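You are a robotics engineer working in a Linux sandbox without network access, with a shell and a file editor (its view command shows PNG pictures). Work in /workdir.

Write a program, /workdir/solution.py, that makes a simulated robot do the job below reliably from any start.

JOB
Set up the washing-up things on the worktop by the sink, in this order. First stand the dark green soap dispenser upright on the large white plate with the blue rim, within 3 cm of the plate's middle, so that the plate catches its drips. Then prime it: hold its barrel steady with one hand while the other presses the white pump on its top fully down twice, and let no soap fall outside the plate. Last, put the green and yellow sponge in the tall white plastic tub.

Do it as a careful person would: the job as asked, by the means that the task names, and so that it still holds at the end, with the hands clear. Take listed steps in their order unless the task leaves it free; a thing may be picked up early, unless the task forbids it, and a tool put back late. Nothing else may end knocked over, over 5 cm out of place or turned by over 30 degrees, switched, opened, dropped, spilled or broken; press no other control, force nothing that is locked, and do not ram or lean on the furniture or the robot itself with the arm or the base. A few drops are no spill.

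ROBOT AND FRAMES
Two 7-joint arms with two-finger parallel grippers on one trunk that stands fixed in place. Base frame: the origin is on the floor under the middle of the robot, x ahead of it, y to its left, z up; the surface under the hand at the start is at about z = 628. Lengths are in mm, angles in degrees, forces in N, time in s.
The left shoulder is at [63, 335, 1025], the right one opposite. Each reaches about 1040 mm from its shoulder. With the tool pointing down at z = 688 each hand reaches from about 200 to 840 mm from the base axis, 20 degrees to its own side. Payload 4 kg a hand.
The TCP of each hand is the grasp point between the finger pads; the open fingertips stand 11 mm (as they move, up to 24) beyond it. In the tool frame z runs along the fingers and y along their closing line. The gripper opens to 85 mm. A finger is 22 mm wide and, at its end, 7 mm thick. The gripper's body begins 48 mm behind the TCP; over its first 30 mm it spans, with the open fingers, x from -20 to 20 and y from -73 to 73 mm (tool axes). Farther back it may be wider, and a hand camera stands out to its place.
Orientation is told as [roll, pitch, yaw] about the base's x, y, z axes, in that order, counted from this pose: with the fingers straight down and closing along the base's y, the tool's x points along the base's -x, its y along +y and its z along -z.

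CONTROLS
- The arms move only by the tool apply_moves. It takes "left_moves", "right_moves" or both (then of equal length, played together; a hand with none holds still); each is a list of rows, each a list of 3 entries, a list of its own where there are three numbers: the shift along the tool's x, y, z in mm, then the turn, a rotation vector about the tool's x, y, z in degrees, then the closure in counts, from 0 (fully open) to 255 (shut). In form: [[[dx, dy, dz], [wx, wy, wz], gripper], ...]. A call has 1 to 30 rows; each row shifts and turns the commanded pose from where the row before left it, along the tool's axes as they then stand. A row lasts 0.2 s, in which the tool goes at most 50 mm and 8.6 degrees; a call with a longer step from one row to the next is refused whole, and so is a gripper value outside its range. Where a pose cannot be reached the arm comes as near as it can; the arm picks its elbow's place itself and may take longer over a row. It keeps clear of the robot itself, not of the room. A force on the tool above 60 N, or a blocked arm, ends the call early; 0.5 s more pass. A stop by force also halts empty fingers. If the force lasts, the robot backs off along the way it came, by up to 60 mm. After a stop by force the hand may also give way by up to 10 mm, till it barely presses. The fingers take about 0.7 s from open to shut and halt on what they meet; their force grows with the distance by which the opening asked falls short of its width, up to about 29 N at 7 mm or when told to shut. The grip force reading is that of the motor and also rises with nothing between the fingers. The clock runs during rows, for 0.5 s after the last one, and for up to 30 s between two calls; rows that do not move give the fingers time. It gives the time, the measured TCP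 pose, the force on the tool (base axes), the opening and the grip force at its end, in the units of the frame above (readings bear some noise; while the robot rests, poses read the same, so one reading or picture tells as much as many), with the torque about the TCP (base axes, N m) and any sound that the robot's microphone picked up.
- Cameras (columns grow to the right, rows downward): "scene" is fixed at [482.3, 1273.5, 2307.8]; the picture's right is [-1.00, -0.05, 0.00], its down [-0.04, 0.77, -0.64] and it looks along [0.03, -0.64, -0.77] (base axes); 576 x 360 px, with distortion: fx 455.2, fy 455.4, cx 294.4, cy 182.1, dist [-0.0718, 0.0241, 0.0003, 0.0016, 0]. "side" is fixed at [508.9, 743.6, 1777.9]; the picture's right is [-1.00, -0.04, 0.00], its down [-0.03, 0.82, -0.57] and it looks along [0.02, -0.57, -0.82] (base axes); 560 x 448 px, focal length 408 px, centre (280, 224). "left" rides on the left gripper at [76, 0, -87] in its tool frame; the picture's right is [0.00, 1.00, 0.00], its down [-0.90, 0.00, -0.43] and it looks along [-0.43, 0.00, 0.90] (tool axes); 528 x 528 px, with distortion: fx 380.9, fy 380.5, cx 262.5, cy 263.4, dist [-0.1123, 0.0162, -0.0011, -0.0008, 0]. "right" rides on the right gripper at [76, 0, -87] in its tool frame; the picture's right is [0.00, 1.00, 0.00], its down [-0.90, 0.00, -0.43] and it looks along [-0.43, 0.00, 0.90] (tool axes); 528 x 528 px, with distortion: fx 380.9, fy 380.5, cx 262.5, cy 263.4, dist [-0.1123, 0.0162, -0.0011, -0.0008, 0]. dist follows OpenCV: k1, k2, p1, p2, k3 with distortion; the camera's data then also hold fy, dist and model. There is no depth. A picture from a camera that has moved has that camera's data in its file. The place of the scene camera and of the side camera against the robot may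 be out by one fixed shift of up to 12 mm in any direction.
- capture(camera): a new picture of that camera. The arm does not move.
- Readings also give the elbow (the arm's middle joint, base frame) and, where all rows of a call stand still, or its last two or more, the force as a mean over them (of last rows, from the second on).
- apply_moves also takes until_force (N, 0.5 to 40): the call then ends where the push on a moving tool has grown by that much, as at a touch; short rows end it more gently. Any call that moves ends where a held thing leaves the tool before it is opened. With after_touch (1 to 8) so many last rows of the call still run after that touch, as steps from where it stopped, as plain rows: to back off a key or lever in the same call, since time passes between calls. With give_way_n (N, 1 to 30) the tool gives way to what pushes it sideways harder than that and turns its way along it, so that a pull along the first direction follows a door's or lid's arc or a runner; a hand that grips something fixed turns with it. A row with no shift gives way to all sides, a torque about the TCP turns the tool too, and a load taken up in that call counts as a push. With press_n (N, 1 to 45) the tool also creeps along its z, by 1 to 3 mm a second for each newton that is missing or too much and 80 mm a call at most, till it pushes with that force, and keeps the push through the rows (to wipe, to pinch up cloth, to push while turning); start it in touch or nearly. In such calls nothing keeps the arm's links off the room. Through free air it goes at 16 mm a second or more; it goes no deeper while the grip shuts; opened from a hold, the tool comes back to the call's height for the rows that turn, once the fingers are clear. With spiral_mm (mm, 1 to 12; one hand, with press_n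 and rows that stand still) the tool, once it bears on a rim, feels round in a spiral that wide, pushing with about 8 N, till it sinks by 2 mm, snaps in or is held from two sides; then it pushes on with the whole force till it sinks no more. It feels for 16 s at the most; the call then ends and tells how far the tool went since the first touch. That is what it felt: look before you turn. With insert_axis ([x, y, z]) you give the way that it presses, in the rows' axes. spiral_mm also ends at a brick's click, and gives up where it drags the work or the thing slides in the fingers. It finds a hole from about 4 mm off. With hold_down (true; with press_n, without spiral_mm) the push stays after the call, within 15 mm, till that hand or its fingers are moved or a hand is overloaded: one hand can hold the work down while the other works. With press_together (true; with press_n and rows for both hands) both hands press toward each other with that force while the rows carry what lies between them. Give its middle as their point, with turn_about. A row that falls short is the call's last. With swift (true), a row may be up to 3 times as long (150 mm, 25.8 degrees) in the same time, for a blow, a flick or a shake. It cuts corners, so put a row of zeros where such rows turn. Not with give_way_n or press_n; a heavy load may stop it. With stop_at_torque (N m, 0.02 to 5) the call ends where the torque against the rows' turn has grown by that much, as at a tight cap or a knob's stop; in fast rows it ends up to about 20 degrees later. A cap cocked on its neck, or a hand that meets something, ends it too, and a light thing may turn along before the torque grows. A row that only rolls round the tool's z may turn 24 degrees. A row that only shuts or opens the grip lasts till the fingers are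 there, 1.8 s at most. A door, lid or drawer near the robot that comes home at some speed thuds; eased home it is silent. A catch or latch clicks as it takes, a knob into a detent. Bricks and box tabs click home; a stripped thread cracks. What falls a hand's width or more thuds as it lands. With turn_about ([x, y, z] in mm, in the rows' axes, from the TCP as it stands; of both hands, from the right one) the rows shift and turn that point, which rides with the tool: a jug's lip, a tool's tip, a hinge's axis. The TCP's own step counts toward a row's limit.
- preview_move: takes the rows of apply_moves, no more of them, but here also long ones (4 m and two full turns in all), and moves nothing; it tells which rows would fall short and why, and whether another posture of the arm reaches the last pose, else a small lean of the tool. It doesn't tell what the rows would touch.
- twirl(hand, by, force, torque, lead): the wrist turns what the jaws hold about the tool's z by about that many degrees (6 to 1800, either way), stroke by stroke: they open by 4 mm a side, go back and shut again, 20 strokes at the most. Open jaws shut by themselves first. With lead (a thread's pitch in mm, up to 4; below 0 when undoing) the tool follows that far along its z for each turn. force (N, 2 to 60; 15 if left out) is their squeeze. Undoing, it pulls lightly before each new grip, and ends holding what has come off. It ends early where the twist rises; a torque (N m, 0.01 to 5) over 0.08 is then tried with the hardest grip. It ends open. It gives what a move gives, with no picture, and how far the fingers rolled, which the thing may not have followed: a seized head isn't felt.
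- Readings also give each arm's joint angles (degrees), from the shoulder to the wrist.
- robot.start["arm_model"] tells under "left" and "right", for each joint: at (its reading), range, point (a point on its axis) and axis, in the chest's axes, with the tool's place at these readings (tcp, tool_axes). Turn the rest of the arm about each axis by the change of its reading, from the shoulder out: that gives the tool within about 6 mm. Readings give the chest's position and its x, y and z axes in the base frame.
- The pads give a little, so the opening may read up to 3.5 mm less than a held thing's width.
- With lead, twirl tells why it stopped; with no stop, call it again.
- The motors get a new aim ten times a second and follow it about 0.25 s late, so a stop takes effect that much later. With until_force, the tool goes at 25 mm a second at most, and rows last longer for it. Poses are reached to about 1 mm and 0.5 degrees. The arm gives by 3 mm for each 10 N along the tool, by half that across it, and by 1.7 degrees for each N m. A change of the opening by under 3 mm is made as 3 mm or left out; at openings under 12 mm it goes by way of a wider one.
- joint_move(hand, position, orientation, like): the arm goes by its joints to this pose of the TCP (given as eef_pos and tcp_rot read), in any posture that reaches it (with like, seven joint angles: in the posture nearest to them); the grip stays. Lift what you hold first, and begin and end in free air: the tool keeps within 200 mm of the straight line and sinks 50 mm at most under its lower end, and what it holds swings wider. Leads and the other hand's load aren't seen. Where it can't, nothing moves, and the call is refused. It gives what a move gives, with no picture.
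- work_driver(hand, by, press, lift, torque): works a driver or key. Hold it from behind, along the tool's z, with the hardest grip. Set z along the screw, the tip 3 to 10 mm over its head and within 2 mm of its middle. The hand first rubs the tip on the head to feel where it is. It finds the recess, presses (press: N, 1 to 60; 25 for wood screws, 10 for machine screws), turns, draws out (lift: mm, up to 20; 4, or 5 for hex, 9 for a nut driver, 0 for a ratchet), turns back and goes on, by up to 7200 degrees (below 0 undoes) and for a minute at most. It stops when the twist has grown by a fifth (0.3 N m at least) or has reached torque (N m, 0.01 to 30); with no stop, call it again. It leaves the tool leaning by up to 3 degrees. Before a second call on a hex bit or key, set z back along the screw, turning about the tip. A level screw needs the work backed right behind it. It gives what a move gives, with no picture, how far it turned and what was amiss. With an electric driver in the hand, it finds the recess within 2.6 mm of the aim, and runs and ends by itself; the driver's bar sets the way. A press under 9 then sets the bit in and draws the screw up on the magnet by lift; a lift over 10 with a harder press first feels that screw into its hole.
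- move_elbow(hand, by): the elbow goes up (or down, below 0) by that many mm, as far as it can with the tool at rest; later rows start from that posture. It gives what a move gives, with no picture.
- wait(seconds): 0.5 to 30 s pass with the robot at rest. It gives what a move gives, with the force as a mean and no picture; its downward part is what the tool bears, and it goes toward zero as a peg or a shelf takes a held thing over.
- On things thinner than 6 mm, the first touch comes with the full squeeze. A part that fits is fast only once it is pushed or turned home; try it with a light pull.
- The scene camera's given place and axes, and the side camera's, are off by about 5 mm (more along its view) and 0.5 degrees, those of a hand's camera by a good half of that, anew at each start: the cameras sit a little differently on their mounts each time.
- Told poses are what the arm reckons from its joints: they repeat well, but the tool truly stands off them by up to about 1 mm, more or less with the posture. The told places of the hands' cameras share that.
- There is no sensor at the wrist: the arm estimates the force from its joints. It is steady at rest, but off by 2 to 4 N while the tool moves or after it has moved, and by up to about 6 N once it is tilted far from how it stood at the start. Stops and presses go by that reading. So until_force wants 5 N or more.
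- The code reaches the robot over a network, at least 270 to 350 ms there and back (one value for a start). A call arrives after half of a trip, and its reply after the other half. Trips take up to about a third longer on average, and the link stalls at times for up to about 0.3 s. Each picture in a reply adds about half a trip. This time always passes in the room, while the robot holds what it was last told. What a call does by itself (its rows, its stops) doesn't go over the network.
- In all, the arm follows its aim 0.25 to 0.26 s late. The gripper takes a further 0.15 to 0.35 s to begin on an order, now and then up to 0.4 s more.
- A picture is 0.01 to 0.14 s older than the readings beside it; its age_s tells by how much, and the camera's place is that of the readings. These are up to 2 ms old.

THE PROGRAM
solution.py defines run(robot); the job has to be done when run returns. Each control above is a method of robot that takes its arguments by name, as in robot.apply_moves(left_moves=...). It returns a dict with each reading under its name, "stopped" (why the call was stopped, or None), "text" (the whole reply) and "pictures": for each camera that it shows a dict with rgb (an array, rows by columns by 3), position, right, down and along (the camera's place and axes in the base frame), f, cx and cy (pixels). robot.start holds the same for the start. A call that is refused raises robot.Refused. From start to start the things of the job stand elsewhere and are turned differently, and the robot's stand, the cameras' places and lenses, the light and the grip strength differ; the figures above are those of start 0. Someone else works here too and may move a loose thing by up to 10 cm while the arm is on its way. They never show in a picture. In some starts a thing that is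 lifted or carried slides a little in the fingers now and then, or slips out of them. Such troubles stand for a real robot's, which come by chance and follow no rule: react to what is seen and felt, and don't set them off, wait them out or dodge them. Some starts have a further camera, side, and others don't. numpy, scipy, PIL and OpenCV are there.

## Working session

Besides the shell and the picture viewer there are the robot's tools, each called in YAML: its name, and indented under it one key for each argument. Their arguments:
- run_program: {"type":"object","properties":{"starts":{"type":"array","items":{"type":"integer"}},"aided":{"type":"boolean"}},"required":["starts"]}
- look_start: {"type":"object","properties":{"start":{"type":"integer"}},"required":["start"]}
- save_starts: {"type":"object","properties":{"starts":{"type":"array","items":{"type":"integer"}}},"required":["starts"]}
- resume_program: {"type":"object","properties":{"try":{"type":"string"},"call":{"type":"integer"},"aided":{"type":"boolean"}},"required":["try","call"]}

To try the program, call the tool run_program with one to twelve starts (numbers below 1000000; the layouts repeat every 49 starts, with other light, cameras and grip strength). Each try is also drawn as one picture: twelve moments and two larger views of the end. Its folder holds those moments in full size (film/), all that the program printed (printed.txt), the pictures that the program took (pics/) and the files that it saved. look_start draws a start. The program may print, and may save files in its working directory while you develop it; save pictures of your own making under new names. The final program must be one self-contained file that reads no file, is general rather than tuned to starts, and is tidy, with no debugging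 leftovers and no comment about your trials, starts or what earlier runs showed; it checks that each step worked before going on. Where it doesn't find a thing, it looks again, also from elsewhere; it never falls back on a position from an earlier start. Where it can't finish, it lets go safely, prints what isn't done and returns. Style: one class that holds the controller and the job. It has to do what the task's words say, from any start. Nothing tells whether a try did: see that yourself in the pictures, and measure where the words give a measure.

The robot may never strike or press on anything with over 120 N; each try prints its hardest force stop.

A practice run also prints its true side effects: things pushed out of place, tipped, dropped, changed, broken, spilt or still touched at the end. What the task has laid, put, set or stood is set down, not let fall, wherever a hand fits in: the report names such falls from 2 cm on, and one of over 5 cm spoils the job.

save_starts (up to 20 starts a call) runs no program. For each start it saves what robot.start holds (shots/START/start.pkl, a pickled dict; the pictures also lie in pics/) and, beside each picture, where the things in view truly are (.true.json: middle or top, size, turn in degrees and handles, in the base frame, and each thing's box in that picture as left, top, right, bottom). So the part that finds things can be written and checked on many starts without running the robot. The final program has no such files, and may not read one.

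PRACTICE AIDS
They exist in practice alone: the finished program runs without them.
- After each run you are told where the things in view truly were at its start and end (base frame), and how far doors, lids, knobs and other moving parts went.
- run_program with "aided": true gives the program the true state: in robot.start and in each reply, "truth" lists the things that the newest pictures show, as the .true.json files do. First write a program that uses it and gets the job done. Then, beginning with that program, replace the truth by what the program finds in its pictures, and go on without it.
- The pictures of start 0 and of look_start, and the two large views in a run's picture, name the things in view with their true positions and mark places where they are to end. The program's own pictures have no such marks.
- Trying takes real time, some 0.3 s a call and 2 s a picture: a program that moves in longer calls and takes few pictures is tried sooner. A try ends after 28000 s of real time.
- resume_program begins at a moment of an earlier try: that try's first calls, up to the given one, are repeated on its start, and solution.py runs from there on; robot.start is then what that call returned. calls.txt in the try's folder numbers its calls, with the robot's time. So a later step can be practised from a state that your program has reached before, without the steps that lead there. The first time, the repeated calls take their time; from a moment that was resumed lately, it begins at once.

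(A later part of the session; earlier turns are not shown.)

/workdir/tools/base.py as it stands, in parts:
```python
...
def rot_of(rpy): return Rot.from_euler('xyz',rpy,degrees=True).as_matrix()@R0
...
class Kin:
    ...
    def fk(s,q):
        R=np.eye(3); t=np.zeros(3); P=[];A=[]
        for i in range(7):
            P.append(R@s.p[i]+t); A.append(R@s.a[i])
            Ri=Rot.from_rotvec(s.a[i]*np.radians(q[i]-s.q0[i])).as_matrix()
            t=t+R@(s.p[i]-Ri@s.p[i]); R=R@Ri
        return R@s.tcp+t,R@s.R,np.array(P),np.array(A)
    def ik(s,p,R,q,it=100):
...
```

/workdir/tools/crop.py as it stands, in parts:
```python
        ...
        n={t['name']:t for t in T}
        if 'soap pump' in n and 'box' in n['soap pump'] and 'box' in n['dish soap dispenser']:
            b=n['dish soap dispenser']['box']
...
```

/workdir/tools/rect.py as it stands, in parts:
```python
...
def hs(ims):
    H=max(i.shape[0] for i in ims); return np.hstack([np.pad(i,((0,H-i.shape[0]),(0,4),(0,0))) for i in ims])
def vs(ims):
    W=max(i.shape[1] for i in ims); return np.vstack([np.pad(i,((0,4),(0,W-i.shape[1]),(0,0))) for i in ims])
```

```bash
cd /workdir; grep -v "^left_\|^right_\|^chest" runs/006_start2/printed.txt | sed "s/'name': //; s/'centre': //; s/'foot_top_z'//; s/dish soap dispenser/D/; s/soap pump/P/; s/\.0\([],]\)/\1/g; s/ stop None \[\]//" | cut -c1-200 | head -105 | tail -100
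```

```text
     {'P', [783, -200, 965], 'handles': [[783, -209, 974]], 'now': -0.0}
go right t 17.1 [783, -209.4, 882.2] [0.9, 80.2, -179] F [-2.3, -0.1, 0] gap 85.2 0.0 q [18.5, 59.1, 3.8, 107.4, -17, -66.3, 0.9] el [404, -221, 1240.1]
     {'D', [783, -209, 875], 'yaw': 178, 'tilt': 0, : [814, 936]}
     {'P', [783, -200, 965], 'handles': [[783, -209, 974]], 'now': -0.0}
grip255 right t 19.8 [783.7, -209.4, 883.3] [0.8, 80.3, -179.1] F [-2.5, -0.8, 0.6] gap 72.8 44.5 q [18.4, 59.1, 3.8, 107.4, -17, -66.3, 0.9] el [403.9, -221, 1241]
     {'D', [783, -209, 875], 'yaw': 178, 'tilt': 0, : [814, 936]}
     {'P', [783, -200, 966], 'handles': [[783, -209, 974]], 'now': -0.0}
go right t 22.3 [782.6, -208.8, 891] [-1, 80, 178.8] F [-2.6, 0.2, -4.9] gap 72.8 44.1 q [18.7, 57.8, 3.7, 107.7, -17.7, -65.3, 1.2] el [399.2, -220.9, 1248.9]
     {'D', [782, -209, 883], 'yaw': 178, 'tilt': 0, : [821, 944]}
     {'P', [783, -200, 973], 'handles': [[782, -209, 982]], 'now': -0.0}
wait right t 24.8 [782.5, -208.8, 891] [-1.1, 80, 178.7] F [-3.4, 0.2, -6.2] gap 72.8 44.3 q [18.7, 57.8, 3.7, 107.8, -17.7, -65.2, 1.2] el [399.2, -220.9, 1248.9]
go right t 27.8 [590.5, -209.3, 896.2] [-0.7, 79.9, -170.6] F [-1.4, -0.7, -3.2] gap 72.8 44.4 q [18.6, 59.1, 3.6, 143.6, -6.1, -102.1, -5.6] el [404.1, -220, 1241.2]
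     {'D', [590, -209, 888], 'yaw': -172, 'tilt': 0, : [827, 950]}
     {'P', [590, -200, 979], 'handles': [[591, -210, 988]], 'now': -0.0}
go right t 30.9 [585, -209.2, 938.5] [0.7, 80.1, -167.8] F [-1.3, 0.2, -3.8] gap 72.8 44.2 q [-27.5, 79.1, -64.8, 144.9, -1.1, -100.9, 63.9] el [420.9, -527.9, 1109.9]
go right t 36.9 [477.9, 199.3, 1030.4] [0, 80, -128] F [-1.3, -0.8, -2.5] gap 72.8 44.6 q [6.2, 76.1, -86.3, 119.4, -17.6, -70.9, 82.8] el [466.1, -297.9, 1131.9]
     {'D', [478, 199, 1022], 'yaw': -130, 'tilt': 0, : [961, 1083]}
     {'P', [471, 205, 1113], 'handles': [[478, 199, 1121]], 'now': -0.0}
go right t 40.5 [479.7, 200.2, 905.7] [0, 80, -127.9] F [-2.8, -3.3, -3.4] gap 72.8 44.1 q [7.4, 91.2, -74.8, 118.9, 1.7, -73.7, 79.7] el [478.9, -286.2, 1022]
     {'D', [479, 200, 898], 'yaw': -130, 'tilt': 0, : [837, 959]}
     {'P', [472, 206, 988], 'handles': [[480, 200, 997]], 'now': -0.0}
wait right t 42.9 [479.6, 200.2, 905.6] [0, 80, -127.9] F [-2.8, -3.3, -3.3] gap 72.8 44.4 q [7.4, 91.3, -74.8, 118.9, 1.7, -73.7, 79.6] el [478.9, -286.2, 1022]
go right t 46.4 [479.6, 200.5, 887.1] [0.8, 80.3, -127.1] F [-1.6, -2.4, -2.4] gap 72.8 43.9 q [7.5, 93.8, -73.2, 118.1, 4.9, -73.8, 79.4] el [478, -284.8, 1003] stop stopped in row 13 (right hand): t
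time: 46.4
     {'D', [479, 200, 879], 'yaw': -130, 'tilt': 0, : [818, 940]}
     {'dinner plate', [479, 200, 824], 'yaw': -90, 'tilt': 0, : [810, 839]}
     {'P', [472, 206, 970], 'handles': [[479, 200, 978]], 'now': -0.0}
grip0 right t 48.5 [479.6, 200.6, 887.2] [0.9, 80.2, -127.1] F [-0.9, -1.6, -0.1] gap 84.8 0.0 q [7.5, 93.7, -73.2, 118.1, 4.9, -73.8, 79.4] el [477.8, -285, 1004.1]
go right t 51.4 [412.7, 115.3, 905] [0.9, 80.2, -127.1] F [-2.1, -1.4, 0.5] gap 84.8 0.1 q [4.8, 94.1, -71.4, 138.4, 6.6, -91.5, 80.7] el [479.1, -304, 1001]
     {'D', [479, 200, 879], 'yaw': -130, 'tilt': 0, : [818, 940]}
     {'dinner plate', [479, 200, 824], 'yaw': -90, 'tilt': 0, : [810, 839]}
     {'P', [472, 206, 969], 'handles': [[479, 200, 978]], 'now': -0.0}
go left t 55.0 [478.5, 201.2, 1099.7] [0, 0, -40.2] F [0.1, 0, 0.7] gap 85.2 0.0 q [-24.4, 44, -93.4, 74.6, 45.4, 103.4, 163.1] el [317.1, 460.2, 1332]
     {'D', [479, 200, 879], 'yaw': -130, 'tilt': 0, : [818, 940]}
     {'P', [472, 206, 969], 'handles': [[479, 200, 978]], 'now': -0.0}
grip100 left t 57.9 [478.7, 201.6, 1099.6] [0, 0, -40.1] F [0.2, -0.1, 0.7] gap 52.4 0.1 q [-24.5, 44, -93.4, 74.6, 45.4, 103.4, 163.1] el [317.1, 460.2, 1332]
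go left t 60.4 [479.6, 199.9, 985.7] [0, 0, -40.1] F [0.7, -1, 0] gap 52.4 0.1 q [-26.3, 51.1, -89.5, 90.5, 51, 89.3, 156.4] el [345, 484, 1294]
     {'D', [479, 200, 879], 'yaw': -130, 'tilt': 0, : [818, 940]}
     {'P', [472, 206, 969], 'handles': [[479, 200, 978]], 'now': -0.0}
grip255 left t 62.8 [479.7, 199.8, 986.3] [-0.1, 0, -40.1] F [0.8, -0.4, 0.5] gap 28.1 44.9 q [-26.4, 51.1, -89.5, 90.4, 51, 89.3, 156.4] el [343.9, 484, 1294.1]
     {'D', [479, 200, 879], 'yaw': -130, 'tilt': 0, : [818, 940]}
     {'P', [472, 206, 970], 'handles': [[479, 200, 978]], 'now': -0.0}
go left t 64.6 [478.5, 200.1, 988.8] [-0.1, 0, -40.1] F [0.3, -1.2, -4.5] gap 28.1 44.3 q [-26.5, 50.8, -89.7, 90.3, 50.7, 89.6, 156.5] el [343, 484.2, 1296]
go left t 66.7 [478.6, 199.4, 990.2] [0.2, -0.1, -76.2] F [1.2, -0.3, -3.6] gap 28.1 44.6 q [-18.7, 73.5, -118.8, 90.6, 71.2, 117.3, 175.5] el [436.1, 473.1, 1150]
     {'D', [478, 200, 883], 'yaw': -166, 'tilt': 0, : [821, 944]}
     {'P', [475, 209, 973], 'handles': [[477, 200, 982]], 'now': -0.0}
go left t 68.4 [477.5, 198.8, 989.7] [0.2, -0.1, -76.1] F [1.1, -0.5, -4] gap 28.1 44.7 q [-18.7, 73.4, -118.7, 90.8, 71.1, 117.1, 175.2] el [436.1, 473.1, 1150]
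     {'D', [478, 199, 883], 'yaw': -166, 'tilt': 0, : [821, 944]}
     {'P', [475, 208, 973], 'handles': [[477, 199, 982]], 'now': -0.0}
grip100 left t 71.1 [477.7, 198.8, 990] [0.2, -0.1, -76.1] F [0.8, -1, 0.4] gap 51.2 0.0 q [-18.7, 73.4, -118.7, 90.7, 71.1, 117.1, 175.3] el [436.1, 473.1, 1150.9]
go left t 72.2 [476.8, 199, 990] [0.2, -0.1, -76.6] F [1.2, -0.8, 1] gap 51.2 0.0 q [-18.8, 73.4, -118.8, 91, 71, 117.1, 175.6] el [435, 473, 1149.9]
     {'D', [479, 200, 879], 'yaw': -166, 'tilt': 0, : [818, 940]}
     {'P', [477, 209, 969], 'handles': [[479, 200, 978]], 'now': -0.0}
     {'D', [479, 200, 879], 'yaw': -166, 'tilt': 0, : [818, 940]}
     {'P', [477, 209, 969], 'handles': [[479, 200, 978]], 'now': -0.0}
go right t 75.7 [480, 200.4, 887] [-1.4, 80.1, -129.5] F [-2.3, -2.8, -1] gap 84.8 0.1 q [7.6, 93.3, -72.9, 118.1, 4.6, -73.8, 78.6] el [478.1, -283.9, 1007]
grip255 right t 77.7 [479.6, 199.9, 887.1] [-1.3, 80.1, -129.3] F [-2.9, -3.1, -1] gap 72.8 44.2 q [7.6, 93.3, -72.9, 118.2, 4.6, -73.8, 78.6] el [478.2, -285, 1007]
grip255 left t 79.8 [477.6, 199, 990.5] [0.4, 0, -76.6] F [2.8, 1.2, 0.6] gap 28.1 44.6 q [-18.7, 73.3, -118.7, 90.8, 71.1, 117.2, 175.6] el [435.1, 473.2, 1151.3]
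     {'D', [478, 199, 879], 'yaw': -166, 'tilt': 0, : [818, 940]}
     {'P', [475, 208, 970], 'handles': [[478, 199, 979]], 'now': -0.0}
go left t 81.5 [477.2, 199, 990.5] [0.5, 0, -76.6] F [4, 1, 0.1] gap 28.1 44.7 q [-18.7, 73.2, -118.7, 91, 71.1, 117.1, 175.5] el [435.1, 473.1, 1151.8]
1009.5 [477, 198.7, 989.8] [4.1, 1.1, 4.5] [-4.6, -3.8, 0] None
1007.0 [476.8, 198.7, 988.1] [4.4, 1.1, 6.5] [-4.6, -4.1, 0.3] None
     {'P', [475, 208, 967], 'handles': [[477, 199, 976]], 'now': 2.4}
1004.5 [477, 198.8, 986.6] [5, 1.4, 8.3] [-4.8, -4.1, -0.1] None
1002.0 [476.7, 198.7, 984.9] [4.6, 1.6, 10.4] [-4.8, -4, -0.2] None
     {'P', [475, 208, 964], 'handles': [[477, 199, 973]], 'now': 5.6}
999.5 [476.8, 198.9, 983.7] [4.3, 1.9, 11.6] [-4.7, -4.1, -0.3] None
997.0 [477, 198.7, 982.3] [4.3, 1.7, 13.2] [-4.7, -3.8, -0.4] None
     {'P', [475, 208, 962], 'handles': [[477, 199, 970]], 'now': 8.3}
994.5 [476.7, 198.9, 980.6] [4.7, 1.7, 15.3] [-4.7, -4.1, -0.1] None
992.0 [477, 198.9, 978.6] [4, 2.2, 17] [-4.6, -4.2, -0.2] None
     {'P', [475, 208, 958], 'handles': [[477, 199, 967]], 'now': 11.7}
989.5 [476.9, 198.9, 977.5] [3.8, 2.2, 19.1] [-4.6, -4, -0.5] None
987.0 [477.2, 198.8, 976.5] [3.8, 3.1, 22] [-4.4, -4, -0.5] None
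     {'P', [475, 208, 956], 'handles': [[477, 199, 965]], 'now': 14.0}
984.5 [477.4, 199, 976.3] [4, 3.7, 28.6] [-4.1, -3.7, -0.4] None
982.0 [477.8, 199.1, 976.1] [2.8, 3.4, 31.9] [-3.9, -3.1, -1] None
     {'P', [476, 208, 955], 'handles': [[478, 199, 964]], 'now': 14.0}
979.5 [477.7, 198.9, 976.1] [2.4, 3.9, 35.1] [-4.4, -3.3, -0.9] None
977.0 [477.7, 198.7, 975.9] [1.4, 4.7, 41] [-2.7, -5.8, -0.9] None
     {'P', [476, 208, 955], 'handles': [[478, 199, 964]], 'now': 14.0}
time: 105.4
left joints allow a turn about the tool's z of: [0, -360]
     {'D', [478, 199, 879], 'yaw': -166, 'tilt': 0, : [818, 940]}
     {'P', [476, 208, 955], 'handles': [[478, 199, 964]], 'now': 14.0}
     {'D', [478, 198, 879], 'yaw': -166, 'tilt': 0, : [818, 940]}
     {'P', [476, 208, 955], 'handles': [[478, 198, 964]], 'now': 14.0}
go left t 108.1 [477.3, 198.4, 974.5] [1.4, -0.3, -78.3] F [5.6, 2.6, 31.1] gap 28.1 44.7 q [-18.1, 76.4, -120.3, 93.7, 73.9, 118.1, 175.3] el [443.1, 470.9, 1129]
     {'D', [478, 198, 879], 'yaw': -166, 'tilt': 0, : [818, 940]}
     {'P', [476, 207, 955], 'handles': [[478, 198, 964]], 'now': 14.0}
     {'D', [478, 198, 879], 'yaw': -166, 'tilt': 0, : [818, 940]}
     {'P', [475, 207, 955], 'handles': [[478, 198, 964]], 'now': 14.0}
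go left t 110.3 [471.3, 204.5, 979.2] [1.4, -1, -78.4] F [9.4, -10.4, 13.2] gap 28.1 44.8 q [-19.8, 75.4, -120.6, 95, 72.3, 117.1, 175.2] el [437, 481.8, 1135.9]
grip0 right t 112.2 [473.5, 203.7, 887.9] [2.8, 79.9, -125.3] F [-1.1, -1.3, -0.8] gap 84.8 0.0 q [8.7, 92.8, -72.8, 118.3, 3.9, -75, 78.9] el [476.9, -275.9, 1010]
go right t 114.5 [418.9, 110.8, 904.4] [-1.1, 80.2, -129.1] F [-1.4, -0.9, 0.4] gap 84.8 0.1 q [3.3, 93.3, -70.8, 138.2, 6.8, -89.7, 79.6] el [479.9, -316.1, 1006]
     {'D', [471, 204, 880], 'yaw': -165, 'tilt': 2, : [817, 943]}
     {'dinner plate', [479, 200, 824], 'yaw': -90, 'tilt': 0, : [810, 839]}
     {'P', [467, 215, 960], 'handles': [[470, 207, 970]], 'now': 9.9}
go right t 116.9 [469.2, -0.1, 1049.9] [-1.3, 74.9, -141.2] F [-1.1, -1.3, -1.1] gap 84.8 0.0 q [-13.5, 69.1, -100.3, 142.2, -35.5, -85.8, 80.1] el [436.9, -433.8, 1181]
```

View /workdir/runs/006_start2/film.png

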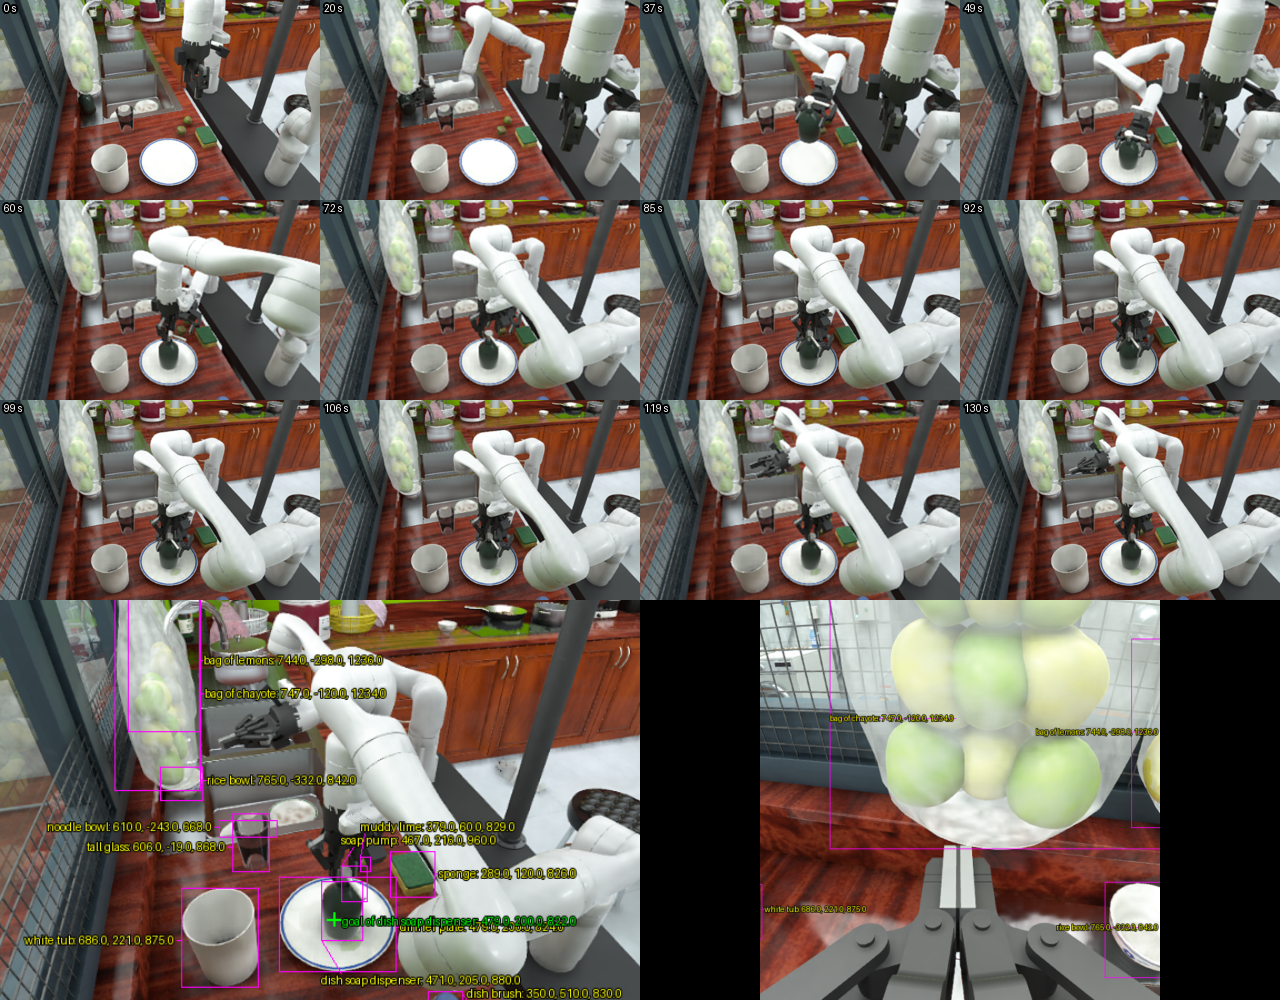

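```bash
cd /workdir; cat > tools/t4.py <<'E'
import sys; sys.path.insert(0,'tools')
from rect import *
np.set_printoptions(precision=1,suppress=True,linewidth=150)
LL=pickle.load(open('runs/006_start2/log.pkl','rb'))
print([(i,c,s['time']) for i,(t,c,p,s) in enumerate(LL)])
ims=[]
for i in (2,5,8,9,27,28):
    ims.append(cv2.resize(LL[i][2]['rgb'][:,:,::-1],(440,440)))
cv2.imwrite('out/m1.png',vs([hs(ims[:3]),hs(ims[3:])]))
LL=pickle.load(open('runs/004_start2/log.pkl','rb'))
d=pickle.load(open('shots/2/start.pkl','rb'))
K=Kin(d['arm_model']['right'],np.array(d['chest position']))
S=[s for t,c,p,s in LL if c=='right'][1:10]
for a,b in zip(S,S[1:]):
    q=np.array(a['right_joint angles']);p0=np.array(a['right_eef_pos']);Ra=rot_of(a['right_tcp_rot']);p1=np.array(b['right_eef_pos']);Rb=rot_of(b['right_tcp_rot'])
    w=Rot.from_matrix(Ra.T@Rb).as_rotvec()
    for t in np.linspace(0,1,20): q=K.ik(p0+t*(p1-p0),Ra@Rot.from_rotvec(w*t).as_matrix(),q)
    print(q-b['right_joint angles'],K.fk(q)[2][3]-b['right_elbow'],K.fk(b['right_joint angles'])[0]-p1)
E
python3 tools/t4.py; ls -la --time-style=full-iso runs/006_start2 | head -5
```

```text
[(0, 'right', 14.2), (1, 'right', 17.1), (2, 'right', 19.8), (3, 'right', 22.3), (4, 'right', 27.8), (5, 'right', 36.9), (6, 'right', 40.5), (7, 'right', 46.4), (8, 'right', 51.4), (9, 'left', 55.0), (10, 'left', 60.4), (11, 'left', 62.8), (12, 'left', 66.7), (13, 'left', 68.4), (14, 'left', 72.2), (15, 'right', 72.2), (16, 'left', 79.8), (17, 'scene', 84.4), (18, 'scene', 87.9), (19, 'scene', 91.4), (20, 'scene', 94.8), (21, 'scene', 98.4), (22, 'scene', 101.9), (23, 'scene', 105.4), (24, 'right', 105.4), (25, 'side', 105.4), (26, 'side', 108.1), (27, 'left', 108.1), (28, 'right', 114.5), (29, 'right', 120.9), (30, 'right', 127.2), (31, 'side',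 127.2), (32, 'right', 129.7)]
[-0.1  0.  -0.2 -0.   0.   0.1  0.2] [ 0.1 -0.2  0.2] [-0.1 -0.1  0.4]
[ 6.7 -1.3 10.   0.2 -2.8  6.8 -3. ] [-26.9  29.5   7.4] [-0.1 -0.4  0.1]
[10.5 -1.3 14.2  0.4  0.9 -7.3 -8.7] [17.9 56.7  5.4] [ 0.1 -0.  -0.3]
[ 0.1 -0.1  0.2  0.  -0.2 -0.  -0.3] [0.3 1.5 0.8] [ 0.2  1.  -0.4]
[ 0.   0.  -0.   0.1 -0.  -0.1  0.1] [ 0.3  0.2 -0. ] [0.3 0.1 0.2]
[-0.4  0.  -0.5 -0.   0.1  0.3  0.2] [-0.7 -1.4  0.1] [ 0.  -0.2  0.5]
[ 0.4 -0.2  0.5  0.1 -0.1 -0.3 -0.3] [-0.7  2.5  0.9] [ 0.5 -0.1 -0.1]
[ 0.2  0.1  0.2  0.  -0.  -0.2 -0. ] [0.9 0.4 0.2] [ 0.4 -0.4  0.6]
total 27256
drwxr-xr-x 4 agent agent     4096 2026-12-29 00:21:53.938203453 +0000 .
drwxr-xr-x 5 agent agent     4096 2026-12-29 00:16:10.522188968 +0000 ..
-rw-r--r-- 1 agent agent     1715 1970-01-01 00:00:00.000000000 +0000 calls.txt
drwxr-xr-x 2 agent agent     4096 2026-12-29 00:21:53.926203453 +0000 film
```

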